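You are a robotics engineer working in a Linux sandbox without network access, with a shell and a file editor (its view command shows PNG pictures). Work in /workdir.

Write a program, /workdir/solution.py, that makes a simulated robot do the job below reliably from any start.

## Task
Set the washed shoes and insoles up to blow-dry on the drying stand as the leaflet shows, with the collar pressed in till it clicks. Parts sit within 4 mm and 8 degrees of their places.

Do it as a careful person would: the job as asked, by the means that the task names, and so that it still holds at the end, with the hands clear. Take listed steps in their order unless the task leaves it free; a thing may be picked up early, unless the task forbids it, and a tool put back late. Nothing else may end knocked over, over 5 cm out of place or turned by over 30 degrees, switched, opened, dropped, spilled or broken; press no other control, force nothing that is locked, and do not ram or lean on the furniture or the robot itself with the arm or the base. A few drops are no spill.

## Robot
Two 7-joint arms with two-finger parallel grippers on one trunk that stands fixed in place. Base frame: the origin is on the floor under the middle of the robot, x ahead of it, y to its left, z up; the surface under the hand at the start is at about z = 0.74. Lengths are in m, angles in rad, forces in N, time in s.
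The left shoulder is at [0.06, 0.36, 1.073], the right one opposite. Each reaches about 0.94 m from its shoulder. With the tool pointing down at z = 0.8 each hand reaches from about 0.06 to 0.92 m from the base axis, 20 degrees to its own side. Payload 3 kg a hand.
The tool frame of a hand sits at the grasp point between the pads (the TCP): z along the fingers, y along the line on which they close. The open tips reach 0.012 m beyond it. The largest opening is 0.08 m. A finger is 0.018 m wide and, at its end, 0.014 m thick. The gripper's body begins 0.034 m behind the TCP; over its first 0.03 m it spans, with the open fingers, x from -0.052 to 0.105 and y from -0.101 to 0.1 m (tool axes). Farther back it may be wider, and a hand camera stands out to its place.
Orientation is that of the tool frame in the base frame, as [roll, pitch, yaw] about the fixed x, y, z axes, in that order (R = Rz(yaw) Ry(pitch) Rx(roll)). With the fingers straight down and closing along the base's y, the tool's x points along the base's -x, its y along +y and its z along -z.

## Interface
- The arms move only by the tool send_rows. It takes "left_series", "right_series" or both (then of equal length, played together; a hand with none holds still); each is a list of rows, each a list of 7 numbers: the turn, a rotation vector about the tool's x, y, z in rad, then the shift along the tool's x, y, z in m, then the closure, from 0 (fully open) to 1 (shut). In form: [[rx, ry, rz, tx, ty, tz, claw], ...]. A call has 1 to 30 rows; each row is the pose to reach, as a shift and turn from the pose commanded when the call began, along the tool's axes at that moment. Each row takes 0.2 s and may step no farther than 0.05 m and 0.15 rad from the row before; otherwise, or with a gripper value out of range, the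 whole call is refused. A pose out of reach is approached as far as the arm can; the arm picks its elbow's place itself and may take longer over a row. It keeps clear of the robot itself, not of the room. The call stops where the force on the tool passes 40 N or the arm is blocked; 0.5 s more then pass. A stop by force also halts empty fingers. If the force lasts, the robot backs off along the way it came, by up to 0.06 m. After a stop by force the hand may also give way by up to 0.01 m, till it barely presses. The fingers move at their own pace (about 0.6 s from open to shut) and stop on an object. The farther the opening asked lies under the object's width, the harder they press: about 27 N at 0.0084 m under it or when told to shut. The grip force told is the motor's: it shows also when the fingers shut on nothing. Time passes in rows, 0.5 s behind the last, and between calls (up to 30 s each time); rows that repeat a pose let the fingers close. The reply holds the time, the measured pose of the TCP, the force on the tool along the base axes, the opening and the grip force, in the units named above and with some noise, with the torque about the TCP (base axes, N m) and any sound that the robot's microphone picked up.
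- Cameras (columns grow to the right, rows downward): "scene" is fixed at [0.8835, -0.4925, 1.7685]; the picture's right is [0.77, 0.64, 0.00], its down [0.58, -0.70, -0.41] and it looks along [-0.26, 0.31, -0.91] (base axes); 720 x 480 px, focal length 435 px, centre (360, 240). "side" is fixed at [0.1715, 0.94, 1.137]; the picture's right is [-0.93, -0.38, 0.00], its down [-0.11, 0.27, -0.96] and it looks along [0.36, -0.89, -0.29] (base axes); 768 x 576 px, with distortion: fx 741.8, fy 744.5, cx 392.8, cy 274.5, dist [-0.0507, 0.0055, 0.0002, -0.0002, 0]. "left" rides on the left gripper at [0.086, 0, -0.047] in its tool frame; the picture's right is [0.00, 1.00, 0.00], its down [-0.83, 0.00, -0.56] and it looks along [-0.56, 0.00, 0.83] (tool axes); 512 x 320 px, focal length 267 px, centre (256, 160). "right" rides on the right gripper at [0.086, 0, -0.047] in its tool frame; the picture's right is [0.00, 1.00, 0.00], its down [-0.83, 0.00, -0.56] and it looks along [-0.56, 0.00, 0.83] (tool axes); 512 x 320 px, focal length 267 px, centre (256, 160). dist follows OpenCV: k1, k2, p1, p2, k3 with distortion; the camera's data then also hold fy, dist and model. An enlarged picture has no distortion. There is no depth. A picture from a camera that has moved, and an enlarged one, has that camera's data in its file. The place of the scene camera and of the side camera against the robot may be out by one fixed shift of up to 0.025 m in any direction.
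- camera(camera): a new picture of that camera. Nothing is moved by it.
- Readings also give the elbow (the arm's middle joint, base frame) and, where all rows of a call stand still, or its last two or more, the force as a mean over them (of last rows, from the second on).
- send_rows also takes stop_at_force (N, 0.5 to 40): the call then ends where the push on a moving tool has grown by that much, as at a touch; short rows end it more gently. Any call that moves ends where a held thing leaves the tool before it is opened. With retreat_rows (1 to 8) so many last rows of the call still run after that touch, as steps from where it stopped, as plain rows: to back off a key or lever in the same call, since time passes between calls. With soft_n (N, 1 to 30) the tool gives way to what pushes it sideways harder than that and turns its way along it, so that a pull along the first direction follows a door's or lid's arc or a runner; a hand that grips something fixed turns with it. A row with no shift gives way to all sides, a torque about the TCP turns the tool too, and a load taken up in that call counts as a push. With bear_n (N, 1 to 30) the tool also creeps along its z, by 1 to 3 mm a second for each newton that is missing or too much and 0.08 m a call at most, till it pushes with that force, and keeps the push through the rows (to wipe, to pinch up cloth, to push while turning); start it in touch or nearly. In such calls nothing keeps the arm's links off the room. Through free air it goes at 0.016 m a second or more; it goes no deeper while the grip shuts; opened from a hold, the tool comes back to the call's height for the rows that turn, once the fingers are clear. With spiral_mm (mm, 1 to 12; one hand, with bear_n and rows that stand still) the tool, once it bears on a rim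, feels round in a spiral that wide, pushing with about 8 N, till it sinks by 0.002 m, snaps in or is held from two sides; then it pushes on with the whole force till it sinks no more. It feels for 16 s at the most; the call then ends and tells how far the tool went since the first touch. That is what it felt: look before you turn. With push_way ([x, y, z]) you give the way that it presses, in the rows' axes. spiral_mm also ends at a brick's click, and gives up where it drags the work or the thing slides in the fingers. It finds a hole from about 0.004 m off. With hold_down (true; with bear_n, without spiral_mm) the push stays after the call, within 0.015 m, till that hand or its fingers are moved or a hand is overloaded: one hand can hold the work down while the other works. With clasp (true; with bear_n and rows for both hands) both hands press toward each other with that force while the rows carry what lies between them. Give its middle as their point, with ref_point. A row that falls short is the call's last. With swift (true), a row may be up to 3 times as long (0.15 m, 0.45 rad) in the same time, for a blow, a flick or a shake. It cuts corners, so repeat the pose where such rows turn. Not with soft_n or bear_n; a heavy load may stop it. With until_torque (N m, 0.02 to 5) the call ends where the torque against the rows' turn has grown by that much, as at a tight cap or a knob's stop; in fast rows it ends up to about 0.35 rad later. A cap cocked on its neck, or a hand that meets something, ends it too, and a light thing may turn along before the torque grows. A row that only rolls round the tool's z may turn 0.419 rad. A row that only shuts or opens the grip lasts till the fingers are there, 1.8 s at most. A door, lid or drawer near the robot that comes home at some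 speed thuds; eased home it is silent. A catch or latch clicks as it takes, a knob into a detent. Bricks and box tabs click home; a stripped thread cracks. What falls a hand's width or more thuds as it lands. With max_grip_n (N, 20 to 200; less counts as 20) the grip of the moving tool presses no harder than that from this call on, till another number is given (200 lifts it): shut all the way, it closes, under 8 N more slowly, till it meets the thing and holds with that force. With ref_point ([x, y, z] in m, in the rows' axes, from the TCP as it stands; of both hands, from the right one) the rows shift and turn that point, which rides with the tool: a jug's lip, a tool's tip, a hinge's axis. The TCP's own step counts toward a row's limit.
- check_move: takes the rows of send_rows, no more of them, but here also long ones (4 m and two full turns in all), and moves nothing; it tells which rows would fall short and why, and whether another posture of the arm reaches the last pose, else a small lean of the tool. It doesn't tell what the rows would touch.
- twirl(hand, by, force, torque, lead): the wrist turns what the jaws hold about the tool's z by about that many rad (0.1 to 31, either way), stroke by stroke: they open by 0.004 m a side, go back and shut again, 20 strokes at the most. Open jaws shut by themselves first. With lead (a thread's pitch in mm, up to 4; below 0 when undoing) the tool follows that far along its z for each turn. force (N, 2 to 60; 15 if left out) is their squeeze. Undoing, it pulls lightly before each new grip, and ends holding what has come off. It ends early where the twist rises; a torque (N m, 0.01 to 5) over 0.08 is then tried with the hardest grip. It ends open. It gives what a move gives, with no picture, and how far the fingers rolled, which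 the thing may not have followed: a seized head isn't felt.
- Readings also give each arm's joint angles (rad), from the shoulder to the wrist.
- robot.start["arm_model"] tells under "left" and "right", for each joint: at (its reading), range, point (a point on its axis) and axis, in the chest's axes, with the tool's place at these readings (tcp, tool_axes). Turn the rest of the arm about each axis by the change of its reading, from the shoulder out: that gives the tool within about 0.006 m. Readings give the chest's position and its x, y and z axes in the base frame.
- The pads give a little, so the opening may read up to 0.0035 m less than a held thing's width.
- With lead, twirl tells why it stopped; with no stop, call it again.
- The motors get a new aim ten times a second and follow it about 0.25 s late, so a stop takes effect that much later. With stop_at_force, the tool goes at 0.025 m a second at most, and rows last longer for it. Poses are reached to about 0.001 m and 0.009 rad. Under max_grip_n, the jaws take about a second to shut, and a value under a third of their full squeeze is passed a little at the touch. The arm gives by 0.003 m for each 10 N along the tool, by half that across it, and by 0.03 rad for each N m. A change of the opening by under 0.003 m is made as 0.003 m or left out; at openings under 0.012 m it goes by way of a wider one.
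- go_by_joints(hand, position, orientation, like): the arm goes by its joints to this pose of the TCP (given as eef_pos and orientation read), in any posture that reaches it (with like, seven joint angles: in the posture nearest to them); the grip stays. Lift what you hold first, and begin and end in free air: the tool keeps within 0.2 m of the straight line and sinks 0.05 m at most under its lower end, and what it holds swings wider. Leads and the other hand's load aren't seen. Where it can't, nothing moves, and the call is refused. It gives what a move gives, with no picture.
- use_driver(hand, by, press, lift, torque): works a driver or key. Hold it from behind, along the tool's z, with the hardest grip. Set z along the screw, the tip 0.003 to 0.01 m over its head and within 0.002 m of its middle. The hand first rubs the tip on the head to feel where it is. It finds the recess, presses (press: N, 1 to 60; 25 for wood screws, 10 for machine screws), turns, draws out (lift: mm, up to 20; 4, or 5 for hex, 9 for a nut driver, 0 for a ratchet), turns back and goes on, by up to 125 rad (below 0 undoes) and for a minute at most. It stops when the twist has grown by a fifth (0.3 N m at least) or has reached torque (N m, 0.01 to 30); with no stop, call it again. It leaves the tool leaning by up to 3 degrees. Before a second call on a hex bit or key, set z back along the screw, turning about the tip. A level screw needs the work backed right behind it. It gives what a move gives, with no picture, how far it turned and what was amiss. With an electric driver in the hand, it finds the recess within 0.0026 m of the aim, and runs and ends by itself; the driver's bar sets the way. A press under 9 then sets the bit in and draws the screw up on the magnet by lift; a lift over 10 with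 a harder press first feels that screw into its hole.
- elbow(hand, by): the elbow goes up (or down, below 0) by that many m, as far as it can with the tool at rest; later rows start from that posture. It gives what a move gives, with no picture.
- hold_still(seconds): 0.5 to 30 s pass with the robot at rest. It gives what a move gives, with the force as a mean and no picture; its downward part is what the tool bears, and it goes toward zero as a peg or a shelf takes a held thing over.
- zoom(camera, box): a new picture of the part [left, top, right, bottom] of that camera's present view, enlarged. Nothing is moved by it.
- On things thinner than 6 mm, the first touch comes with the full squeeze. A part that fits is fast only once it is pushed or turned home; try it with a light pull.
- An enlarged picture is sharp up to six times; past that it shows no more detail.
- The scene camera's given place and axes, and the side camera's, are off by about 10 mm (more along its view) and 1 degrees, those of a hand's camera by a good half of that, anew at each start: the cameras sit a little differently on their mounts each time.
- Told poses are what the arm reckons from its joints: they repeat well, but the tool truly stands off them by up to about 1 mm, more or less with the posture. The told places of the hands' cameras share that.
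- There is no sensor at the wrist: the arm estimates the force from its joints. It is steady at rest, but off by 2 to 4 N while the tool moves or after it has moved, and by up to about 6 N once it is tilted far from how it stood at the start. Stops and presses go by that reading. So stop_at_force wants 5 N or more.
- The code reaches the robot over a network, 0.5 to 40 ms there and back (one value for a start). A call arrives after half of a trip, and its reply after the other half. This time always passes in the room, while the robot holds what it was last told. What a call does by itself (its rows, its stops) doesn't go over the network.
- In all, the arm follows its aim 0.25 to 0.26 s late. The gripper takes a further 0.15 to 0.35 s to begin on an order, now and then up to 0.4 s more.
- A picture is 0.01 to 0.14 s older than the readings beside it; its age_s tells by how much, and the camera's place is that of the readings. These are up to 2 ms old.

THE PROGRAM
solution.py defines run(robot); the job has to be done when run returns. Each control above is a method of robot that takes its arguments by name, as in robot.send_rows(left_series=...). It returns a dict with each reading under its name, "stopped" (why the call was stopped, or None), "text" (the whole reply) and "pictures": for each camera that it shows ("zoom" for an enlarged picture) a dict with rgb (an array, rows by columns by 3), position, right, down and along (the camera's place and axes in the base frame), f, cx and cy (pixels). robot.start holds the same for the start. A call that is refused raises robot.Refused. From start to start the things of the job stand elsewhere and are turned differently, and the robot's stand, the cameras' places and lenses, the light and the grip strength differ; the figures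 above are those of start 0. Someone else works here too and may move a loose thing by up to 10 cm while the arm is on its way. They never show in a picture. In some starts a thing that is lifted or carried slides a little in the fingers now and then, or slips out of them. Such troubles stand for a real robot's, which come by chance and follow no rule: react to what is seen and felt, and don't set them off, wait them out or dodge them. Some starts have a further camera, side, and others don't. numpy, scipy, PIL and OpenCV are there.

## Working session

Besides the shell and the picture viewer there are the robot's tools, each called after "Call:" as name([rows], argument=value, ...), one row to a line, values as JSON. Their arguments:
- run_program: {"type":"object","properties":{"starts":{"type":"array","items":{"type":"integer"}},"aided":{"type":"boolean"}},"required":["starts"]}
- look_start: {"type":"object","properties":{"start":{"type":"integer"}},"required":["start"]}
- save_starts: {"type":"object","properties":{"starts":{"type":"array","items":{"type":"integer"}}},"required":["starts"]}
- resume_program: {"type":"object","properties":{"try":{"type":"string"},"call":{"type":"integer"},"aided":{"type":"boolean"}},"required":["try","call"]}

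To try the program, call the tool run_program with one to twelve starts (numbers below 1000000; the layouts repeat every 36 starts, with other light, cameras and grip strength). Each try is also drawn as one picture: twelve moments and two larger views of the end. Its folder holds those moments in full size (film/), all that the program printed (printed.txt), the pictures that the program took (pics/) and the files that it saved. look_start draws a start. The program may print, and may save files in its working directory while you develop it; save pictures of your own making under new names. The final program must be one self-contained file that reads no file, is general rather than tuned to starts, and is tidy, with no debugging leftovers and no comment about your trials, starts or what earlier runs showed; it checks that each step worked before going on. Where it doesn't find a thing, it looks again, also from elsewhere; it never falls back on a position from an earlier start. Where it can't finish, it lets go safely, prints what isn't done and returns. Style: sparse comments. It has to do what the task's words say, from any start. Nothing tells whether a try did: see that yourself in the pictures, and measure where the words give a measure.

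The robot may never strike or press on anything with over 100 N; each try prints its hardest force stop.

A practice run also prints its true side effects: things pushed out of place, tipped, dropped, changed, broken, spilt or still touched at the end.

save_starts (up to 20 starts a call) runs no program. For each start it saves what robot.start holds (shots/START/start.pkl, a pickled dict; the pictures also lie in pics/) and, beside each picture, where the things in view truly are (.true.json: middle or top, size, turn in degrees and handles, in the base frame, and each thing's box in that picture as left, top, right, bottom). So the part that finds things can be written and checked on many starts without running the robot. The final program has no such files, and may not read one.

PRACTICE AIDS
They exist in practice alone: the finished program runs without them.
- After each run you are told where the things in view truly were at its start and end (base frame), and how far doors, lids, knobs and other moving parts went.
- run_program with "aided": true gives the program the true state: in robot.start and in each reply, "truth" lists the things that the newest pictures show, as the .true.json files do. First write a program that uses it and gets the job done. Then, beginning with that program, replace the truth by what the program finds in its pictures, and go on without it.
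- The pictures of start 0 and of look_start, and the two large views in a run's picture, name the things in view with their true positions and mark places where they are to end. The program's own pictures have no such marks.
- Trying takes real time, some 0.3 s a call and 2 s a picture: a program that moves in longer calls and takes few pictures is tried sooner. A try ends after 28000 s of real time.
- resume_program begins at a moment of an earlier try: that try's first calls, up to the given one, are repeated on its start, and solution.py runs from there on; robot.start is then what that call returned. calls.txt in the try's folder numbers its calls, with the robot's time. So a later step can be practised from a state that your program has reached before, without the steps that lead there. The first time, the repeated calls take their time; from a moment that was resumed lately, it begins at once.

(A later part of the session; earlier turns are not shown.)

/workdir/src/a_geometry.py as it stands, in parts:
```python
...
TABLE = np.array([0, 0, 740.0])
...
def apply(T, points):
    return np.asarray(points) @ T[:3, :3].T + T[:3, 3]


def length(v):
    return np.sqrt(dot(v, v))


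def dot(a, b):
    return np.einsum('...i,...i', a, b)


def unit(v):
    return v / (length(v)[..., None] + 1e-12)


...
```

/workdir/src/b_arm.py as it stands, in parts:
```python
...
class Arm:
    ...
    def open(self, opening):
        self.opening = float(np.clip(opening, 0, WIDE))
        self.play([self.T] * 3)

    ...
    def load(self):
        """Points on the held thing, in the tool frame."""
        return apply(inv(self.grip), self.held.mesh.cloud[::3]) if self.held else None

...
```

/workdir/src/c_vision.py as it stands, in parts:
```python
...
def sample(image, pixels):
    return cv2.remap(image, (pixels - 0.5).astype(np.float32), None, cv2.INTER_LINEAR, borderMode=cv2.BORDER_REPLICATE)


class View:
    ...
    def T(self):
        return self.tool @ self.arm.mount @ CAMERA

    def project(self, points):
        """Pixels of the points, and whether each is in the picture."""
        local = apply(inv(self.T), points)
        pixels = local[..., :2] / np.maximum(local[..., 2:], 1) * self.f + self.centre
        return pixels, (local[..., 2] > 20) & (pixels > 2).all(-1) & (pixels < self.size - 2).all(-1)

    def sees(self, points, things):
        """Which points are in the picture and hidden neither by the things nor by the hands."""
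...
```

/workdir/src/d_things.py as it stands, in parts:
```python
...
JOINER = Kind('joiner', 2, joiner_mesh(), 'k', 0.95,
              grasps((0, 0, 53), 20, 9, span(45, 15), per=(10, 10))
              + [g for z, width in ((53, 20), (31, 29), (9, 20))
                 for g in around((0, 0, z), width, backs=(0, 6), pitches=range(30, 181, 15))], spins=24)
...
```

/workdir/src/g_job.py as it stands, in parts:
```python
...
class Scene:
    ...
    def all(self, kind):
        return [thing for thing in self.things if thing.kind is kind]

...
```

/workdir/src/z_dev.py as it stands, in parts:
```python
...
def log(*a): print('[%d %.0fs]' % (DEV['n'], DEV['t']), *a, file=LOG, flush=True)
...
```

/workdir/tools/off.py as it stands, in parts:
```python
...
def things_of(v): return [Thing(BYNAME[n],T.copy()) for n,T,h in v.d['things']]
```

View /workdir/tmp/m.jpg

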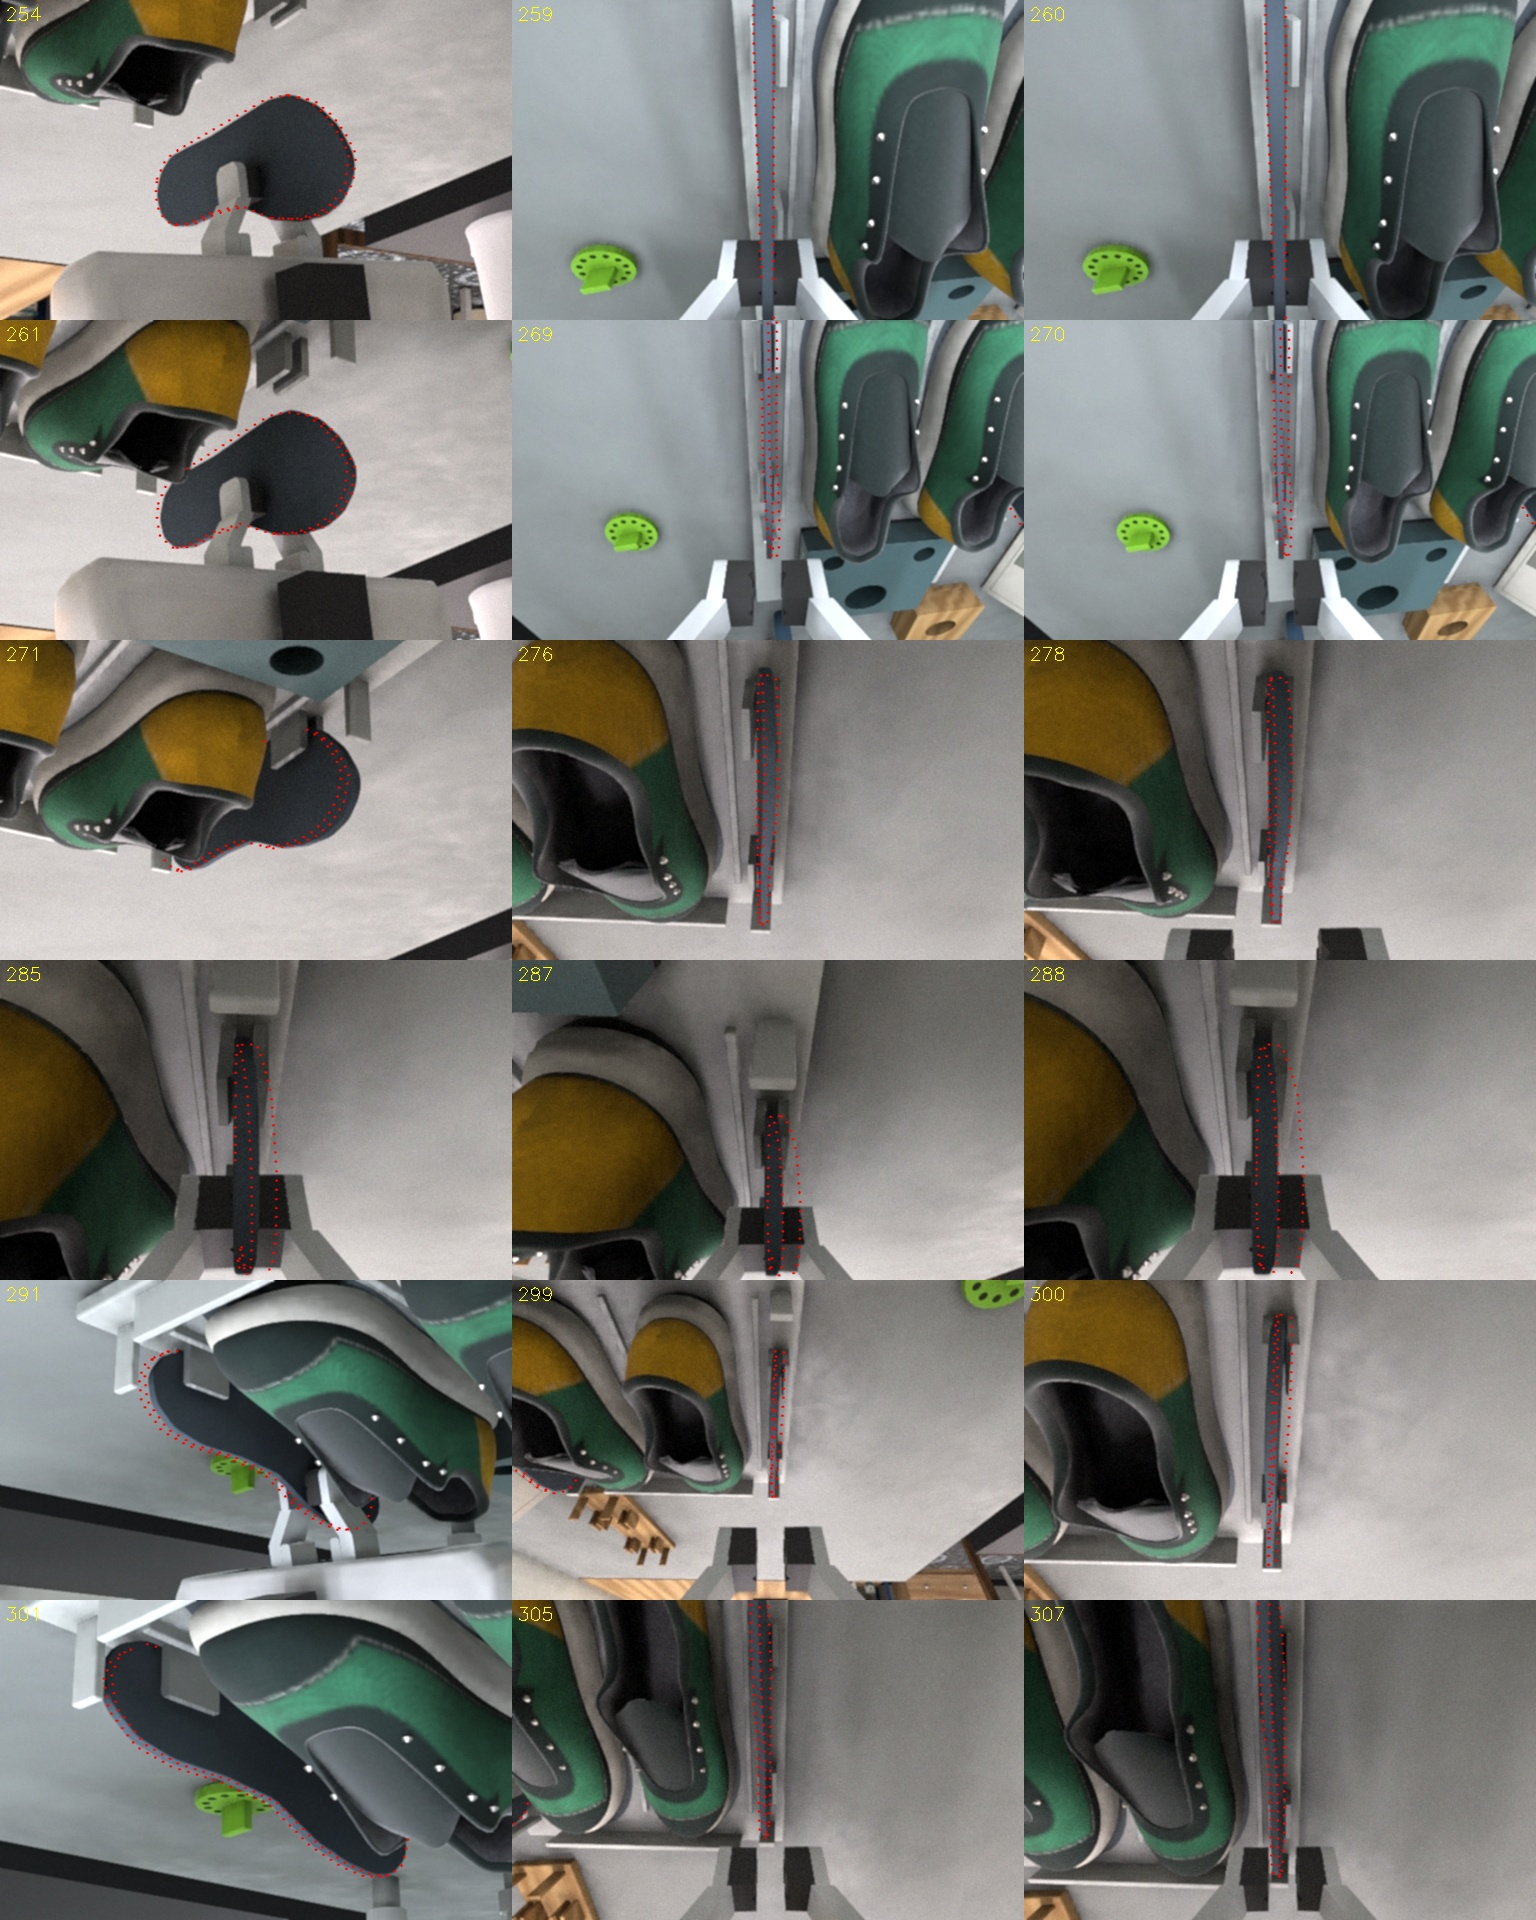

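```bash
cd /workdir; ls bak; sed -n '/def check_grip/,/def call_helper/p' bak/src6/g_job.py; sed -n '/def grip/,/def check_grip/p' bak/src6/g_job.py; cat src/b_arm.py
```

```text
src1
src2
src3
src4
src5
src6
    def check_grip(self, arm):
        """Measures how the held thing sits in the fingers and returns the share of its outline that is found.

        After the first time only a clear slide counts.
        """
        thing, view, others = arm.held, arm.picture(arm.held), self.others(arm.held)
        edge_on = thing.kind is INSOLE and arm.grasp.width < 6
        spread = (0, 1, 0, 0, 0, 0) if edge_on else (2, 1, 2, 0.01, 0.06, 0.01)

        def attempt(start, spread):
            thing.T = start
            return fit(thing, [view], others, NARROWING, spread, arm.T), inv(thing.T) @ arm.T

        if arm.seen is None or edge_on:
            found, arm.grip = attempt(arm.T @ inv(arm.grip), spread)
            arm.seen = arm.grip
        else:
            found = attempt(arm.T @ inv(arm.seen), np.zeros(6))[0]
            better, seen = max((attempt(shift(z=-drop) @ arm.T @ turn(y=tilt) @ inv(arm.seen), spread)
                                for drop in (0, 6, 12, 18) for tilt in (0, -10, 10, -20, 20)), key=first)
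            log('regrip', round(found, 2), round(better, 2), six(inv(seen) @ arm.seen))
            if better > found + 0.08 and np.greater(apart(inv(seen), inv(arm.seen)), (2, 3)).any():
                found, arm.grip, arm.seen = better, arm.grip @ inv(arm.seen) @ seen, seen
                log('ADOPT')
        thing.T = arm.T @ inv(arm.grip)
        return found

    def call_helper(self, arm):
    def grip(self, arm, thing, T, grasp):
        """Goes in along the fingers to T, shuts them and checks the hold."""
        opening, upright = arm.opening, thing.T[2, 2] > 0.9999 and thing.kind is not INSOLE
        arm.settle(T @ shift(z=-45))
        stopped = arm.feel(T, 9)
        if apply(T, hand_corners(opening))[:, 2].min() < 2.5:
            stopped = stopped or arm.feel(shift(z=-4) @ T, 6)
            arm.settle(shift(z=0.7) @ arm.T if stopped else T)
        if apart(arm.T, T)[0] > 3.5:
            raise Mishap(f'the hand met something on its way to the {thing.kind.name}', thing)
        grip = grasp.T @ shift(z=(inv(T) @ arm.T)[2, 3])
        arm.open(0)
        arm.held, arm.grasp, arm.grip, arm.seen = thing, grasp, grip, None
        if not arm.grips(grasp) or abs(arm.gap - grasp.width) > 6 or self.check_grip(arm) < 0.3:
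            arm.held = None
            arm.open(opening)
            raise Mishap(f'the {thing.kind.name} is not well between the fingers', thing)
        if upright and np.less(apart(arm.grip, grip), (4, 4)).all():
            arm.grip = grip

    def check_grip(self, arm):


# ---------------------------------------------------------------- arms

SHOULDER = {'left': np.array([60, 360, 333.0]), 'right': np.array([60, -360, 333.0])}
CAMERA = pose(np.transpose([[0, 1, 0], [-0.8271, 0, -0.5621], [-0.5621, 0, 0.8271]]), (86, 0, -47))
WIDE = 80


def posture(side, T):
    """Joint angles with the elbow up for tool poses T, with the wrist, the elbow and the wrist's distance."""
    x, z = T[..., :3, 0], T[..., :3, 2]
    wrist = hub = T[..., :3, 3] - 207 * z
    for _ in range(6):
        line = wrist - SHOULDER[side]
        way, span = unit(line), np.clip(length(line), 200, 719.3)
        left = unit(np.cross(UP, way))
        above = np.cross(way, left)
        dip = np.arccos((span ** 2 + 392.8 ** 2 - 326.6 ** 2) / (2 * span * 392.8)) + 0.2116
        forearm = way * np.cos(dip)[..., None] - above * np.sin(dip)[..., None]
        bend = np.cross(forearm, z)
        bent_back = (dot(bend, left) < 0) & (dot(forearm, z) > 0.88)
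        hinge = bend * np.where(bent_back, -1, 1)[..., None] + 0.15 * left
        hinge = unit(hinge - z * dot(hinge, z)[..., None])
        out = np.cross(z, hinge)
        wrist = hub - 88 * out
    rise = np.arccos((span ** 2 + 326.6 ** 2 - 392.8 ** 2) / (2 * span * 326.6))
    elbow = SHOULDER[side] + 326.6 * (way * np.cos(rise)[..., None] + above * np.sin(rise)[..., None])
    sign = 1 if side == 'right' else -1
    joints = np.stack([sign * np.arctan2(way[..., 1], way[..., 0]), np.arccos(way[..., 2]) - rise - 0.2554, 0 * dip,
                       dip + rise + 0.2554, sign * np.arctan2(dot(hinge, np.cross(forearm, left)), dot(hinge, left)),
                       np.arctan2(dot(forearm, out), dot(forearm, z)),
                       wrap(sign * np.arctan2(dot(x, hinge), -dot(x, out)) + 0.785) - 0.785], -1)
    return joints, wrist, elbow, length(wrist - SHOULDER[side])


def excess(value, easy, scale):
    return (np.maximum(value - easy, 0) / scale) ** 2


def strain(side, T):
    """How awkward the tool poses are for the arm: 0 is easy, inf is out of reach."""
    joints, wrist, _, span = posture(side, T)
    across, roll, bend, spin = joints[..., 0], abs(joints[..., 4]), joints[..., 5], abs(joints[..., 6] + 0.785)
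    cost = (excess(span, 690, 14) + excess(spin, 2.1, 0.3) + excess(280, wrist[..., 0], 25) + excess(across, 0.95, 0.1)
            + 0.1 * spin + 0.5 * roll ** 2)
    fine = (span < 715) & (span > 270) & (wrist[..., 0] > 200) & (across < 1.25)
    return np.where(fine & (spin < 2.7) & (roll < 2.1) & (bend > -0.35) & (bend < 2.8), cost, np.inf)


def sweep(side, A, B):
    """Poses on the straight line from A to B that turn the hand the way its joints would."""
    ends = np.array([A, B])
    joints = posture(side, ends)[0]
    joints[:, ::2] *= 1 if side == 'right' else -1

    def blend(pair, steps):
        return np.linspace(pair[0], pair[1], steps + 1)

    def turns(steps):
        q = blend(joints, steps)
        R = Rotation.from_euler('ZY', np.c_[q[:, 0], q[:, 1] + q[:, 3]]) * Rotation.from_euler('ZYZ', q[:, 4:])
        errors = (R[[0, -1]].inv() * Rotation.from_matrix(ends[:, :3, :3])).as_rotvec()
        return R * Rotation.from_rotvec(blend(errors, steps))

    R = turns(20)
    steps = int(max(apart(A, B)[0] / 35, 20 * (R[:-1].inv() * R[1:]).magnitude().max() / 0.125)) + 1
    return list(map(pose, turns(steps).as_matrix(), blend(ends[:, :3, 3], steps)))[1:]


def hand_boxes(opening):
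    """The hand as boxes (low and high corner) in the tool frame; the fingers come first."""
    g = opening / 2
    finger = [((-9, g, -7), (9, g + 13.5, 12)), ((-10, g + 2, -17), (10, g + 19, -7)),
              ((-10.5, g + 3, -34), (10.5, g + 26, -17))]
    other = [((a[0], -b[1], a[2]), (b[0], -a[1], b[2])) for a, b in finger]
    return np.array([*finger, *other, ((-20, -101, -55), (20, 101, -34)), ((-32, -103, -100), (32, 103, -55)),
                     ((-53, -19, -82), (-20, 19, -43)), ((20, -24, -100), (112, 24, -35)),
                     ((-55, -55, -290), (55, 55, -100))], float)


def hand_corners(opening):
    boxes = hand_boxes(opening)
    return np.vstack([boxes[:, pick, (0, 1, 2)] for pick in itertools.product((0, 1), repeat=3)])


@functools.cache
def hand_mesh(opening):
    """The hand without its wrist, in the tool frame."""
    return Mesh(*[block(*(low + high)[:2] / 2, *(high - low)[:2] / 2, (low[2], high[2]), 'w')
                  for low, high in hand_boxes(opening)[:-1]])


def hand_gap(points, opening):
    """The least distance, up to 30 mm, from the hand to points given in the tool frame."""
    points = points[(points[:, 2] < 42) & (points[:, 2] > -320) & (abs(points[:, 1]) < 133)
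                    & (abs(points[:, 0] - 28) < 114)]
    gap = 30.0
    for low, high in hand_boxes(opening):
        outside = np.maximum(low - points, points - high)
        outside = outside[outside.max(1) < gap]
        if len(outside):
            gap = min(gap, (length(np.maximum(outside, 0)) + np.minimum(outside.max(1), 0)).min())
    return gap


class Arm:
    """grip is the tool's pose in the frame of the held thing; seen is the same as the hand's camera makes it out.

    width is the gap at which the fingers first held it, and unsure tells that the other hand should look at it too.
    """

    def __init__(self, robot, side):
        self.robot, self.side, self.partner = robot, side, None
        self.mount, self.white, self.opening = np.eye(4), None, WIDE
        self.held = self.grasp = self.grip = self.seen = self.width = None
        self.unsure = False
        self.read(robot.start)

    def read(self, reply, lost=False):
        side = self.side
        self.T = pose(Rotation.from_euler('xyz', reply[side + '_orientation']).as_matrix(),
                      1000 * np.array(reply[side + '_eef_pos']) - TABLE)
        self.gap = 1000 * reply[side + '_finger_gap']
        self.force = np.array(reply[side + '_contact_force'])
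        self.joints = np.array(reply[side + '_joint angles'])
        if self.held:
            self.held.T = self.T @ inv(self.grip)
            if lost or not self.grips(self.grasp):
                thing, self.held = self.held, None
                raise Slip(f'the {thing.kind.name} slipped out of the fingers', thing)

    def play(self, poses, **options):
        """Runs through up to 30 poses and returns the reply."""
        steps = [untwist(inv(self.T) @ T) for T in poses[:30]]
        rows = [[*map(float, six[3:]), *map(float, six[:3] / 1000), 1 - self.opening / WIDE] for six in steps]
        reply = self.robot.send_rows(**{self.side + '_series': rows}, **options)
        self.read(reply, 'left the tool' in (reply['stopped'] or ''))
        self.partner.read(reply)
        return reply

    def follow(self, poses):
        """Runs through the poses and raises Mishap if that is cut short."""
        for start in range(0, len(poses), 26):
            part = poses[start:start + 26]
            stopped = self.play(between(self.T, part[0], 45, 8) + part[1:])['stopped']
            if stopped or np.greater(apart(self.T, part[-1]), (24, 10)).any():
                raise Mishap(f'the {self.side} arm did not get there: {stopped or "out of reach"}')

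    def line(self, T, step=20):
        self.follow(between(self.T, T, step, 6))

    def settle(self, T):
        for _ in range(3):
            distance, angle = apart(self.T, T)
            if distance < 0.3 and angle < 0.2:
                break
            self.follow(between(self.T, T, 10, 3) + [T])

    def feel(self, T, force):
        """Moves slowly towards T and tells whether it met something on the way."""
        return bool(self.play(between(self.T, T, 4, 3), stop_at_force=force)['stopped'])

    def open(self, opening):
        self.opening = float(np.clip(opening, 0, WIDE))
        self.play([self.T] * 3)

    @property
    def load(self):
        """Points on the held thing, in the tool frame."""
        return apply(inv(self.grip), self.held.mesh.cloud[::3]) if self.held else None

    def grips(self, grasp):
        return self.gap > max(1.2, 0.7 * grasp.width - 2)

    def unwind(self):
        """Brings the elbow, which drifts as the hand moves, back up."""
        with contextlib.suppress(self.robot.Refused):
            self.read(self.robot.go_by_joints(
                hand=self.side, position=((self.T[:3, 3] + TABLE) / 1000).tolist(),
                orientation=Rotation.from_matrix(self.T[:3, :3]).as_euler('xyz').tolist(),
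                like=posture(self.side, self.T)[0].tolist()))

    def picture(self, thing=None, margin=15):
        """A picture of the hand's camera, enlarged to the thing if one is given."""
        if thing is not None:
            points = apply(inv(self.T @ self.mount @ CAMERA) @ thing.T, thing.mesh.vertices)
            depth = np.maximum(points[:, 2:], 20)
            pixels = np.clip(points[:, :2] / depth * 266.7, (-256, -160), (256, 160))
            low, high = pixels.min(0), pixels.max(0)
            half = max(((high - low) / 2 + margin * 266.7 / depth.mean()) / (1.6, 1)) * np.array([1.6, 1])
            if half[1] < 130:
                half = np.maximum(half, (64, 40))
                middle = np.clip((low + high) / 2 + (256, 160), half, (512, 320) - half)
                reply = self.robot.zoom(camera=self.side, box=np.r_[middle - half, middle + half].tolist())
                return View(self, reply['pictures']['zoom'])
        return View(self, self.robot.camera(camera=self.side)['pictures'][self.side])
```

```bash
cd /workdir; cat src/f_plan.py
```

```text
# ---------------------------------------------------------------- planning

SIDES = ('left', 'right')
STANDOFF = 85
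PARK = {'left': shift(420, 500, 380) @ turn(z=-90) @ DOWN, 'right': shift(480, -400, 380) @ turn(z=-90) @ DOWN}


def other_side(side):
    return SIDES[side == 'left']


def bulk(side, T):
    """Middles of balls of 62 mm radius that fill the arm from the hand to the elbow."""
    _, wrist, elbow, _ = posture(side, T)
    return np.vstack([apply(T, [(0, 0, -155), (0, 0, -207)]), np.linspace(wrist, elbow, 6)])


class Table:
    """The table fills a corner of the room: walls stand at its back and on its right.

    Until its edges are measured the walls count as near, and all below the height `clear` counts as taken.
    """
    DEPTH, WIDTH = 830, 1280

    def __init__(self):
        self.front, self.back, self.right, self.left, self.clear = 200, 1000, -510, 780, 265

    def measure(self, views):
        front, left = table_edges(views)
        if front is not None:
            self.front, self.back = front, front + self.DEPTH
        if left is not None:
            self.right, self.left = left - self.WIDTH, left

    def holds(self, points, margin=25):
        x, y = points[..., 0], points[..., 1]
        return (abs(2 * x - self.front - self.back) < self.back - self.front - 2 * margin) & (
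            abs(2 * y - self.right - self.left) < self.left - self.right - 2 * margin)


class Room:
    """What the hand, the wrist and a carried thing have to keep clear of."""

    def __init__(self, things, table, setbacks, hands=None):
        """setbacks lists the tool poses that have led to trouble, each with its hand.

        hands gives the pose and opening of each hand as an obstacle to the other; by default they are parked.
        """
        self.table, self.setbacks = table, setbacks
        self.parts = [(t.middle, t.mesh.radius, apply(t.T, t.mesh.cloud)) for t in things]
        self.tree = cKDTree(np.vstack([[(0, 0, -1e3)], *[part[2] for part in self.parts]]), balanced_tree=False)
        self.hands = hands or {side: (PARK[side], WIDE) for side in SIDES}
        self.balls = {side: bulk(side, T) for side, (T, _) in self.hands.items()}

    def to_other_arm(self, side, T, opening, balls):
        others, (there, width) = self.balls[other_side(side)], self.hands[other_side(side)]
        gap = min(cdist(balls, others).min() - 160, cdist(apply(T, hand_corners(opening)), others).min() - 62,
                  cdist(apply(there, hand_corners(width)), balls).min() - 62)
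        if length(T[:3, 3] - there[:3, 3]) < 330:
            gap = min(gap, hand_gap(apply(inv(T) @ there, hand_mesh(round(width)).cloud[::3]), opening))
        return gap

    def to_walls(self, points):
        table = self.table
        return min(table.back - points[:, 0].max(), points[:, 1].min() - table.right, points[:, 2].min() - table.clear)

    def distances(self, points, limit):
        return np.minimum(self.tree.query(points, distance_upper_bound=limit)[0], limit)

    def to_things(self, points, limit=30):
        return self.distances(points, limit).min()

    def gap(self, side, T, opening, load=None):
        """The least clearance, up to 30 mm, with the tool at T; load holds points in the tool frame."""
        balls = bulk(side, T)
        gap = min(self.to_walls(apply(T, hand_corners(opening))), self.to_walls(balls[2:]) - 62,
                  self.to_things(balls[2:], 92) - 62, balls[-1, 1] - self.table.right - 125,
                  self.to_other_arm(side, T, opening, balls))
        back, middle = inv(T), apply(T, (0, 0, -130))
        for centre, radius, points in self.parts:
            if gap > -5 and length(centre - middle) < radius + 215:
                gap = min(gap, hand_gap(apply(back, points), opening))
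        if load is not None:
            points = apply(T, load)
            gap = min(gap, self.to_walls(points), self.to_things(points))
        return gap

    def route(self, arm, goal):
        """The lowest clear way of the hand to the goal."""
        side, start, opening, load = arm.side, arm.T, max(arm.opening, arm.gap), arm.load
        leave, arrive = (min(15, self.gap(side, T, opening, load)) - 2 for T in (start, goal))

        def raised(T, height, inward):
            back = unit((SHOULDER[side] - T[:3, 3]) * (1, 1, 0))
            return shift(*(inward * back + max(height - T[2, 3], 0) * UP)) @ T

        def shortfall(legs, bound):
            worst = 0
            for poses, need in legs:
                if not np.isfinite(strain(side, np.array(poses))).all():
                    worst = max(worst, 3)
                if (posture(side, np.array(poses))[3] > 718).any():
                    worst = max(worst, 12)
                for T in poses:
                    if worst >= bound:
                        return worst
                    worst = max(worst, need - self.gap(side, T, opening, load))
            return worst

        ways = []
        if max(np.divide(apart(start, goal), (60, 20))) < 1:
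            ways.append([(between(start, goal, 15, 6), min(leave, arrive))])
        exits = [start] if arm.held or leave > 12 else [start @ shift(z=-60), start]
        low = min(start[2, 3], goal[2, 3])
        for rise, inward in sorted(itertools.product((0, 25, 50, 80, 120, 170, 240), (0, 50, 120)), key=sum):
            for out in exits:
                a, b = raised(out, low + rise, inward), raised(goal, low + rise, inward)
                ways.append([(between(start, out, 15, 6) + between(out, a, 22, 6), leave), (sweep(side, a, b), 22),
                             (between(b, goal, 22, 6), arrive)])
        best, least = None, 18
        for legs in ways:
            missing = shortfall(legs, least)
            if missing < least:
                best, least = [T for poses, _ in legs for T in poses], missing
            if least <= 0:
                break
        if best is None:
            raise Mishap(f'no clear way for the {side} hand')
        return best

    def doubt(self, side, T):
        """The cost of the tool poses' likeness to those that have led to trouble."""
        return sum(7 * np.exp(-(length((T - bad)[..., :3, 3]) / 60) ** 2 - ((T - bad)[..., :3, :3] ** 2).sum((-2, -1)) / 0.3)
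                   for hand, bad in self.setbacks if hand == side)

    def toll(self, side, T, opening, closed):
        """The cost of the tight spots when the hand comes to T along its fingers and lifts from there."""
        ways = [(T @ shift(z=-back), opening) for back in (0, 20, 50, STANDOFF)]
        ways += [(shift(z=rise) @ T, closed) for rise in (25, 55)]
        strains, gap = strain(side, np.array([way[0] for way in ways])), 30
        for where, width in ways:
            gap = min(gap, self.gap(side, where, width))
            if gap < 0.6 or np.isinf(strains).any():
                return np.inf
        return excess(11, gap, 3) + strains.max() - strains[0] + self.doubt(side, T)

    def viewpoint(self, side, target, distance, heading=None, slopes=(32, 44, 56), rate=None):
        """An easy and clear tool pose from which the hand's camera looks at the target, and its cost.

        rate, if given, tells what a tool pose adds to the cost.
        """
        tries = list(itertools.product(range(0, 360, 15), slopes, (1, 1.2, 1.5)))
        poses = np.array([turn(y=slope - 55.8, z=yaw) @ DOWN for yaw, slope, _ in tries])
        for T, (_, _, far) in zip(poses, tries):
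            T[:3, 3] = target - apply(T @ CAMERA, (0, 0, far * distance))
        yaws, slopes, fars = np.transpose(tries)
        costs = strain(side, poses) + self.doubt(side, poses) + 8 * (fars - 1) + (slopes - slopes.min()) / 24
        if heading is not None:
            costs += (wrap(np.radians(yaws - heading)) / 0.3) ** 2
        for k in np.flatnonzero(np.isfinite(costs)) if rate else ():
            costs[k] += rate(poses[k])
        for k in np.argsort(costs):
            if np.isfinite(costs[k]) and self.gap(side, poses[k], WIDE) > 25:
                return costs[k], poses[k]
        return np.inf, None


class Stop:
    """A place where a thing can be taken up or put down, as the poses that it may have there and their costs.

    After rate, costs holds a lower bound for each pose, hand and grasp; check makes the best of them exact.
    """

    def __init__(self, kind, poses, costs=0, seat=None, base=None):
        self.kind, self.seat, self.base = kind, seat, base
        self.poses = (np.array(poses)[:, None] @ kind.twins).reshape(-1, 4, 4)
        self.extra = np.repeat(np.zeros(len(poses)) + costs, len(kind.twins))

    def rate(self, holds):
        tools = self.poses[:, None] @ np.array([g.T for g in holds])
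        fine = (tools[..., 2, :3] @ hand_corners(60).T).min(-1) + tools[..., 2, 3] > 1
        fine &= [not (g.spare and self.seat) for g in holds]
        self.holds, self.checked = holds, {}
        self.costs = np.full((len(self.poses), 2, len(holds)), np.inf)
        for k, side in enumerate(SIDES):
            self.costs[:, k][fine] = strain(side, tools[fine])
        self.costs += self.extra[:, None, None]

    def check(self, room, side, g, taking):
        """Adds the clearance to the cost of the best pose for this hand and grasp; False if that was done before."""
        k = self.costs[:, side, g].argmin()
        if (k, side, g) in self.checked:
            return False
        grasp = self.holds[g]
        T, narrow = self.poses[k] @ grasp.T, grasp.width + 7
        toll, opening = room.toll(SIDES[side], T, grasp.opening, grasp.width), grasp.opening
        if toll > 1 and self.kind.admits(grasp, narrow):
            toll, opening = min((toll, opening), (room.toll(SIDES[side], T, narrow, grasp.width) + 1 + taking, narrow))
        self.costs[k, side, g] += toll
        self.checked[k, side, g] = opening
        return True

    def choice(self, side, g):
        """The thing's pose and the opening of the fingers."""
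        k = self.costs[:, side, g].argmin()
        return self.poses[k], self.checked[k, side, g]


class InHand(Stop):
    """Where a chain begins if a hand has the thing already, in the last of the holds."""

    def __init__(self, arm):
        self.side = SIDES.index(arm.side)

    def rate(self, holds):
        self.costs = np.full((1, 2, len(holds)), np.inf)
        self.costs[0, self.side, -1] = 0

    def check(self, *_):
        return False


class Handover(Stop):
    """Where a chain begins if one hand takes the thing from the source and passes it to the other."""
    TURNS = np.array([turn(z=yaw) @ turn(y=tilt) @ turn(z=spin) @ DOWN for yaw in range(0, 360, 20)
                      for tilt in (20, 40, 60, 80, 95) for spin in range(0, 360, 30)])
    SPOTS = sorted(itertools.product((500,), (0, -120, 120), (200, 300)), key=lambda s: abs(s[1]) + 3 * s[2])

    def __init__(self, kind, source):
        self.kind, self.source = kind, source

    def rate(self, holds):
        self.source.rate(holds)
        self.holds, self.checked = holds, {}
        tools = np.array([g.T for g in holds])
        self.takers = [k for k, g in enumerate(holds) if not g.spare]
        facing = np.einsum('gi,tli->gtl', tools[:, :3, 2], (self.kind.twins[:, None] @ tools[self.takers])[..., :3, 2])
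        self.pairs = np.where(facing < 0.3, 22 + 3 * facing, np.inf) + np.array([g.cost for g in holds])[:, None, None]
        self.pairs = np.stack([self.pairs, self.pairs])
        self.costs = np.full((len(self.kind.twins), 2, len(holds)), np.inf)
        for side in (0, 1):
            self.costs[:, side, self.takers] = self.totals(side).min(0)

    def totals(self, side):
        """The costs by the giver's grasp, the twin and the taker's grasp."""
        return self.source.costs[:, 1 - side].min(0)[:, None, None] + self.pairs[side]

    def best(self, side, g):
        totals = self.totals(side)[..., self.takers.index(g)]
        return np.unravel_index(totals.argmin(), totals.shape)

    def check(self, room, side, g, _):
        pick, twin = self.best(side, g)
        if not self.source.check(room, 1 - side, pick, True):
            if (side, pick, twin, g) in self.checked:
                return False
            cost, self.checked[side, pick, twin, g] = self.meeting(room, side, self.holds[pick], twin, self.holds[g])
            self.pairs[side, pick, twin, self.takers.index(g)] += cost
        self.costs[:, side, self.takers] = self.totals(side).min(0)
        return True

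    def meeting(self, room, side, pick, twin, grasp):
        """The cost of passing the thing between these grasps, and the giver's pose for it."""
        giver, taker = SIDES[1 - side], SIDES[side]
        relative, gap = inv(pick.T) @ self.kind.twins[twin] @ grasp.T, 30
        for own, other in ((0, 0), (0, 25), (25, 0), (0, 55), (55, 0)):
            T = shift(z=other) @ inv(relative) @ shift(z=-own)
            gap = min(gap, hand_gap(apply(T, hand_mesh(round(pick.opening)).cloud[::3]), grasp.opening))
            if gap < 6:
                return np.inf, None
        for spot in self.SPOTS:
            poses = shift(*spot) @ self.TURNS
            ways = [(giver, poses), (giver, poses @ shift(z=-STANDOFF)),
                    (taker, poses @ relative), (taker, poses @ relative @ shift(z=-STANDOFF))]
            costs = sum(strain(arm, T) + excess(T[:, 2, 2], -0.5, 0.4) + room.doubt(arm, T) for arm, T in ways) / 2
            for k in np.argsort(costs)[:25]:
                if np.isfinite(costs[k]) and all(room.gap(arm, T[k], WIDE) > 25 for arm, T in ways) and cdist(
                        bulk(giver, poses[k])[1:], bulk(taker, poses[k] @ relative)[1:]).min() > 230:
                    return costs[k] + excess(16, gap, 3), poses[k]
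        return np.inf, None

    def choice(self, side, g):
        """The giver's grasp and pose, and the twin that the taker goes by."""
        pick, twin = self.best(side, g)
        return pick, self.checked[side, pick, twin, g], self.kind.twins[twin]


def cheapest(room, holds, stops, bound):
    """The best chain of up to three carries from the first stop to the second, as its cost and its carries.

    A carry is (from, to, side, grasp). Clearances are worked out only for chains that look best.
    """
    for stop in stops:
        stop.rate(holds)
    prices = np.tile([12 + g.cost for g in holds], 2)
    least = np.array([stop.costs.min(0).ravel() for stop in stops])
    legs = np.array([(least + row + prices).min(1) for row in least])
    np.fill_diagonal(legs, 0)
    while True:
        onward = legs.copy()
        onward[1:, 0] = np.inf
        totals = onward[0][:, None] + onward + onward[:, 1]
        a, b = np.unravel_index(totals.argmin(), totals.shape)
        if not totals[a, b] < bound:
            return np.inf, []
        chain = list(dict.fromkeys([0, a, b, 1]))
        carries = [(m, n, *divmod((least[m] + least[n] + prices).argmin(), len(holds)))
                   for m, n in zip(chain, chain[1:])]
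        for m, side, g in sorted((m, side, g) for *ends, side, g in carries for m in ends):
            if stops[m].check(room, side, g, m == 0):
                least[m] = stops[m].costs.min(0).ravel()
                legs[m] = legs[:, m] = (least + least[m] + prices).min(1)
                legs[m, m] = 0
                break
        else:
            return totals[a, b], [(stops[m], stops[n], side, g) for m, n, side, g in carries]
```

```bash
cd /workdir/runs/039_start48; awk -F'[][ ]' '$2>=150 && $2<=256' log.txt | grep -vE "base shown|fit stand|regrip|unwind|fit (shoe|joiner|spout|cart)" | cut -c1-170 | head -70; cd ../039_start49;  awk -F'[][ ]' '$2>=255 && $2<=450' log.txt | grep -E "TAKE|PUT|across|MISH|touch|bear|grip ins|placed" | cut -c1-170 | head -70
```

```text
[153 209s]   open left 0 -> gap 51.8 F [-1.4  0.9  0.4] q [ 0.33  0.34 -0.    2.58  0.01  0.22 -0.17]
[154 209s]  grip shoe q 0.97 delta [ 2.7  0.3 -0.1  0.3 -0.6 -0.4]
[154 209s] PUT [717.1  69.6  12.    0.   -0.  -85. ] tool [718.3  55.7  52.6   0.   -0.  -85. ] F [-1.4  0.9  0.4]
[170 224s] touch: left -0.2
[170 224s] put: left -0.2
[171 226s]   open left 58.5 -> gap 59.0 F [-2.5 -0.6  2.1] q [ 0.32  0.92  0.15  1.4  -0.17  0.83 -0.96]
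[174 228s] placed [-0.4  0.2  0.  -0.   0.  -0.1] [0.5 0.1] truth-est [ 0.2 -0.8  0.5] tilt 0/0
[174 228s] plan insole 34.4 1 Stop
[174 228s] TAKE left insole grasp [-35.   0.  33.   0.   0.   0.] opening 20 tool [816.5 345.1  43.    0.    0.  -89.7]
[177 244s]  fit insole 1 q 0.97 [815.6 310.1  10.    3.2  -0.  -90.2] moved 1.1 0.8
[179 245s]  fit insole 1 q 0.97 [815.9 310.1  10.    3.3  -0.  -90.2] moved 0.2 0.2
[185 253s]   open left 0 -> gap 3.6 F [-0.9  0.7  0.7] q [-0.07  1.05  0.13  1.19 -0.15  0.91 -1.48]
[186 253s]  grip insole q 0.55 delta [ 0.   1.8 -0.   0.  -0.  -0. ]
[186 253s] PUT [864.4  82.2  22.2  12.   -0.  -85.1] tool [855.  117.1  54.2   9.    0.1 -85. ] F [-0.9  0.7  0.7]
[186 253s] MISHAP the insole has turned too far in the fingers
[186 253s] plan insole 35.1 1 InHand
[186 253s] PUT [864.4  82.2  24.3  15.   -0.  -85.1] tool [853.4 116.9  55.9  12.    0.1 -85. ] F [-0.9  0.7  0.7]
[195 266s] across insole 0.89 [-2.3 -0.  -2.   0.  -0.9 -0. ] truth-est [ 0.6 -1.   0.6] tilt 12/15
[202 274s] across insole 0.94 [ 0.3  0.   0.2  0.  -0.2 -0. ] truth-est [-1.2 -0.8 -2.4] tilt 12/15
[207 279s]   rows {'stop_at_force': 7} F [0.5 0.6 1.8] gap 0.0036 STOP stopped in row 5 (left hand): FORCE []
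[207 279s] touch: left 10.5
[209 279s] across insole 0.95 [ 0.4  0.   0.1  0.   0.1 -0. ] truth-est [-1.7 -1.3 -1.4] tilt 12/15
[210 281s]   rows {'bear_n': 9, 'soft_n': 5} F [-0.7  1.2  5.9] gap 0.0036 STOP  []
[210 281s] bear: left -0.6 off [ 0.3  1.5 -0.1 -0.5 -0.3  0. ]
[210 281s] put: left -0.6
[211 283s]   open left 11 -> gap 10.8 F [0.3 2.2 2.3] q [ 0.26  1.26  0.09  0.82 -0.23  0.88 -1.07]
[215 285s]  fit insole 2 q 0.69 [862.2  85.7  12.    3.2  -0.  -84.9] moved 2.5 3.2
[215 285s]  fit insole 2 q 0.93 [861.7  89.5  12.    3.1   0.  -84.8] moved 6.3 1.9
[215 285s] placed [-6.3  0.3  0.   3.1  0.   0.2] [6.3 3.1] truth-est [ 0.4 -1.1  0.8] tilt 3/3
[215 285s] plan insole 43.4 1 Stop
[218 294s] TAKE left insole grasp [-35.   0.  33.   0.  30. 180.] opening 20 tool [856.2 124.1  44.9  -6.9  29.8  91.8]
[222 302s]  fit insole 1 q 0.99 [862.   89.5  12.    3.4  -0.  -85. ] moved 0.3 0.4
[224 304s]  fit insole 1 q 0.98 [861.8  89.5  12.    3.2   0.  -85.1] moved 0.2 0.2
[230 311s]   open left 0 -> gap 13.3 F [-0.6 -0.6  2. ] q [0.21 1.28 0.01 0.84 0.63 0.86 1.47]
[231 313s]   open left 20 -> gap 20.2 F [-1.5 -0.7  1. ] q [0.21 1.28 0.01 0.83 0.63 0.87 1.47]
[231 313s] MISHAP the insole is not well between the fingers
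[237 325s] TRUTH off washed insole 221.2 [859.  89.  44.] -85.0 3
[244 335s] find insole 1.07 [861.7  89.1  12.    3.1  -0.  -84.8]
[255 354s] find insole 1.15 [861.6  89.1  12.1   2.8   0.  -84.7]
[255 354s] plan insole 56.7 1 Stop
[255 354s] plan insole 17.3 1 Stop
[255 354s] TAKE left insole grasp [10.  0. 39.  0.  0.  0.] opening 20 tool [855.7 300.   49.    3.    0.  -89.7]
[261 387s]  grip insole q 0.99 delta [-0.   0.1 -0.   0.  -0.  -0. ]
[261 387s] PUT [573.6 -24.7  12.1   6.   -0.    6.9] tool [558.5 -30.1  46.    4.8   0.    6.9] F [ 2.1 -1.4 -0.1]
[272 403s] across insole 0.87 [ 0.1  0.  -0.6  0.  -0.3  0. ] truth-est [ 0.2  0.2 -0.1] tilt 5/6
[277 408s] across insole 0.9 [ 0.3  0.  -0.5  0.  -0.5  0. ] truth-est [-0.3  0.5  0.1] tilt 5/6
[282 413s] touch: left 20.1
[284 413s] across insole 0.92 [ 0.6  0.  -0.8  0.  -0.5  0. ] truth-est [ 0.1 -0.2 -0. ] tilt 5/6
[285 416s]   rows {'bear_n': 9, 'soft_n': 5} F [-0.1  0.3  9.8] gap 0.0036 STOP  []
[285 416s] bear: left 20.0 off [-0.8 -0.7  0.   0.2  0.2 -0.1]
[286 417s] MISHAP the insole does not go down into its place
[290 425s] PUT [573.6 -24.   18.8   9.   -0.    6.9] tool [558.8 -31.2  52.5   7.8  -0.    6.9] F [ 1.7 -0.5  0.8]
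[299 436s] across insole 0.91 [-0.2  0.  -0.8  0.  -0.4  0. ] truth-est [-0.3 -0.3  0. ] tilt 8/9
[306 440s] across insole 0.9 [-0.2  0.  -0.8  0.  -0.5  0. ] truth-est [ 0.5 -0.4  0.6] tilt 8/9
[311 446s] touch: left -0.5
[316 450s] placed [-1.9  2.6  0.   6.5 -0.   0.5] [1.9 6.5] truth-est [-0.6 -0.4  1. ] tilt 5/6
[320 460s] TAKE left insole grasp [10.  0. 39.  0.  0.  0.] opening 20 tool [ 771.9  356.8   49.     0.     0.  -105.3]
[332 474s]  grip insole q 0.92 delta [ 0.   1.8  0.   0.  -0.  -0. ]
[333 476s] PUT [548.9 177.   12.1  -6.   -0.    6.9] tool [558.2 185.8  50.2 -13.4  -0.3   6.8] F [ 1.7 -2.4 -1. ]
[344 492s] across insole 0.87 [ 0.6  0.  -1.3  0.  -0.4  0. ] truth-est [-0.4  3.2  0.8] tilt 13/6
[350 498s] across insole 0.9 [-0.5  0.  -0.3  0.  -0.2  0. ] truth-est [ 0.3  2.1 -0.7] tilt 13/6
[355 507s] touch: left 18.1
[357 507s] across insole 0.89 [ 0.1  0.  -0.4  0.  -0.3  0. ] truth-est [-0.7  2.1 -1. ] tilt 13/6
[358 512s]   rows {'bear_n': 9, 'soft_n': 5} F [1.3 1.6 7.4] gap 0.0036 STOP  []
[358 512s] bear: left 10.2 off [-0.3  0.  -0.  -0.   0.2 -0.1]
[359 513s] MISHAP the insole does not go down into its place
[363 522s] PUT [548.9 177.2  12.   -3.   -0.    6.8] tool [559.1 183.7  49.2 -10.4   0.1   6.5] F [ 1.8 -0.3  0.9]
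[372 533s] across insole 0.84 [ 0.2  0.  -0.   0.  -0.1  0. ] truth-est [ 0.3  2.7 -0.7] tilt 10/3
[377 539s] across insole 0.85 [-0.2 -0.  -0.1  0.  -0.3  0. ] truth-est [-0.   2.5 -1. ] tilt 10/3
[382 547s] touch: left 7.2
[384 547s] across insole 0.83 [ 0.1  0.  -0.5  0.  -0.3  0. ] truth-est [ 0.2  3.  -0.3] tilt 10/2
[385 552s]   rows {'bear_n': 9, 'soft_n': 5} F [ 0.8 -2.3  7.8] gap 0.0036 STOP  []
[385 552s] bear: left 6.7 off [-0.7 -0.2  0.  -0.5  0.1 -0.1]
[386 554s] MISHAP the insole does not go down into its place
[390 562s] PUT [548.8 177.2  12.   -3.    0.    6.8] tool [559.  183.7  49.2 -10.4   0.1   6.5] F [ 2.4 -1.9 -0.1]
[399 574s] across insole 0.82 [-1.3  0.  -0.1  0.  -0.   0. ] truth-est [ 0.2  2.6 -0.1] tilt 11/3
[406 581s] across insole 0.83 [ 1.2  0.  -0.5  0.  -0.2  0. ] truth-est [-1.5  2.9 -0.8] tilt 10/3
[411 590s] touch: left 7.5
[413 590s] across insole 0.85 [ 1.5 -0.  -0.8  0.  -0.3  0. ] truth-est [-1.8  2.9 -0.5] tilt 10/3
[414 595s]   rows {'bear_n': 9, 'soft_n': 5} F [ 1.4 -1.8  7.9] gap 0.0036 STOP  []
[414 595s] bear: left 7.8 off [ 0.7  0.   0.  -0.2 -0.3  0.3]
[415 596s] MISHAP the insole does not go down into its place
[419 608s] PUT [ 764.7  371.7   10.     0.    -0.  -105.2] tool [ 765.   360.1   46.4   -7.4    0.4 -105.5] F [ 0.9 -1.   0.5]
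[429 623s] across insole 0.7 [-5.8  0.   0.1  0.  -0.3 -0. ] truth-est [-0.4  2.  -1.4] tilt 7/0
[436 630s] across insole 0.72 [-0.3  0.  -0.2  0.  -0.3 -0. ] truth-est [-5.5  1.8 -1.5] tilt 7/0
[441 638s] touch: left 4.6
[443 638s] across insole 0.75 [ 0.  -0.   0.   0.  -0.9 -0. ] truth-est [-6.   2.7 -0.9] tilt 7/0
[448 644s] placed [-0.6 -2.7  0.1 -7.1  0.  -0.2] [0.8 7.1] truth-est [-3.1  0.7  1. ] tilt 5/7
```

```bash
cd /workdir; cp -r src bak/src7; cat > tmp/jd.py <<'E'
from tools.off import *
import sys,glob,os
rows=[]
for run in sys.argv[1:]:
    arms,V=load(run,lambda d:any(n=='joiner' for n,_,_ in d['things']))
    for v in V:
        th=things_of(v)
        for t in th:
            if t.kind is not JOINER: continue
            tr=[x for x in v.d['truth'] or [] if x['name']=='pipe joiner' and length(np.array(x['centre'])*1000-TABLE-t.middle)<3]
            if not tr: continue
            for z,s in ((62,1),(0,-1)):
                a=np.arange(8)*np.pi/4; ring=np.c_[np.cos(a),np.sin(a),0*a]
                inner=apply(t.T,3*ring+(0,0,z+0.3*s)); 
                way=v.T[:3,3]-inner.mean(0); facing=s*dot(unit(way),t.T[:3,2])
                if facing<0.3 or not v.sees(inner,[o for o in th if o is not t]).all(): continue
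                grey=v.smooth.mean(2)**2
                c=np.median(sample(grey,v.project(inner)[0][None]))
                px=v.project(inner)[0].mean(0); r=12*v.f/length(way)
                around=np.concatenate([sample(grey,(px+k*r*ring[:,:2])[None]).ravel() for k in (0.75,1,1.5,2)])
                rows.append((run,v.d['n'],z,tr[0]['tilt'],round(np.degrees(np.arccos(np.clip(t.T[2,2],-1,1)))),round(facing,2),round(r,1),round(float(np.log(c/np.percentile(around,75))),2),round(float(np.log(c)),2)))
import pickle; pickle.dump(rows,open('tmp/jd.pkl','wb'))
top=[r for r in rows if r[2]==62 and r[3]<20]
print(len(top),np.percentile([r[7] for r in top],[0,5,25,50,75,95,99,100]))
for r in sorted(top,key=lambda r:-r[7])[:12]: print(r)
print('others')
for r in rows:
    if r[3]>=20: print(r)
E
./py tmp/jd.py 039_start57 039_start48 037_start12 037_start17 037_start19 2>&1 | tail -75
```

```text
134 [-1.67 -1.29 -1.07 -0.97 -0.9  -0.56 -0.09 -0.04]
('039_start57', 852, 62, 0, 0, np.float64(0.52), np.float64(23.1), -0.04, 4.83)
('039_start57', 708, 62, 1, 0, np.float64(0.3), np.float64(25.2), -0.08, 4.75)
('039_start57', 610, 62, 0, 0, np.float64(0.33), np.float64(6.3), -0.11, 4.5)
('039_start57', 592, 62, 0, 0, np.float64(0.3), np.float64(5.6), -0.3, 4.53)
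('039_start57', 621, 62, 0, 0, np.float64(0.35), np.float64(6.6), -0.45, 4.45)
('039_start57', 44, 62, 0, 0, np.float64(0.49), np.float64(5.2), -0.46, 4.38)
('039_start57', 610, 62, 0, 0, np.float64(0.41), np.float64(7.7), -0.51, 4.22)
('039_start57', 838, 62, 0, 0, np.float64(0.52), np.float64(23.1), -0.58, 4.09)
('039_start57', 860, 62, 0, 0, np.float64(0.52), np.float64(23.1), -0.62, 4.01)
('039_start57', 845, 62, 0, 0, np.float64(0.52), np.float64(23.1), -0.77, 4.08)
('039_start48', 296, 62, 0, 0, np.float64(0.47), np.float64(37.7), -0.77, 4.3)
('039_start57', 71, 62, 0, 0, np.float64(0.64), np.float64(6.8), -0.78, 4.0)
others
('039_start57', 763, 62, 90, 90, np.float64(0.7), np.float64(52.0), -0.36, 4.38)
('039_start57', 765, 62, 90, 90, np.float64(0.77), np.float64(55.8), -0.39, 4.48)
('039_start57', 772, 62, 91, 90, np.float64(0.93), np.float64(64.6), 0.02, 4.19)
('039_start57', 794, 62, 180, 0, np.float64(0.94), np.float64(66.8), 0.25, 5.35)
('039_start57', 803, 62, 180, 0, np.float64(0.68), np.float64(51.6), 0.28, 5.32)
('039_start57', 804, 62, 180, 0, np.float64(0.32), np.float64(24.7), 0.26, 5.36)
('039_start57', 818, 62, 180, 0, np.float64(0.82), np.float64(57.4), 0.08, 5.32)
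('039_start57', 820, 62, 180, 0, np.float64(0.75), np.float64(55.7), 0.13, 5.26)
('039_start57', 827, 62, 180, 0, np.float64(0.45), np.float64(46.4), -0.26, 4.57)
('039_start57', 832, 62, 177, 0, np.float64(0.49), np.float64(33.0), -0.37, 4.41)
('039_start57', 833, 62, 177, 0, np.float64(0.49), np.float64(47.7), -0.38, 4.36)
('039_start57', 838, 62, 177, 0, np.float64(0.46), np.float64(25.6), -0.03, 4.71)
('039_start57', 843, 62, 180, 0, np.float64(0.44), np.float64(31.8), -0.44, 4.28)
('039_start57', 844, 62, 180, 0, np.float64(0.44), np.float64(46.3), -0.45, 4.32)
('039_start57', 845, 62, 180, 0, np.float64(0.49), np.float64(25.1), -0.2, 4.55)
('039_start57', 851, 62, 180, 0, np.float64(0.43), np.float64(46.7), -0.41, 4.31)
('039_start57', 852, 62, 179, 1, np.float64(0.49), np.float64(24.7), -0.15, 4.58)
('039_start57', 858, 62, 180, 0, np.float64(0.8), np.float64(21.0), 0.11, 5.17)
('039_start57', 859, 62, 180, 0, np.float64(0.81), np.float64(57.0), 0.11, 5.15)
('039_start57', 860, 62, 180, 0, np.float64(0.54), np.float64(24.1), 0.42, 5.17)
('039_start57', 880, 62, 180, 0, np.float64(0.69), np.float64(16.3), 0.08, 5.2)
('039_start57', 881, 62, 180, 0, np.float64(0.69), np.float64(16.2), 0.06, 5.2)
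('039_start57', 884, 62, 180, 0, np.float64(0.63), np.float64(17.7), 0.05, 5.14)
('039_start57', 885, 62, 180, 0, np.float64(0.63), np.float64(17.7), 0.05, 5.21)
('039_start57', 894, 62, 180, 0, np.float64(0.74), np.float64(15.2), 0.06, 5.22)
('039_start57', 895, 62, 180, 0, np.float64(0.74), np.float64(22.1), 0.07, 5.18)
('039_start57', 918, 62, 180, 0, np.float64(0.88), np.float64(20.6), 0.33, 4.96)
('039_start57', 919, 62, 180, 0, np.float64(0.89), np.float64(26.8), 0.37, 4.97)
```

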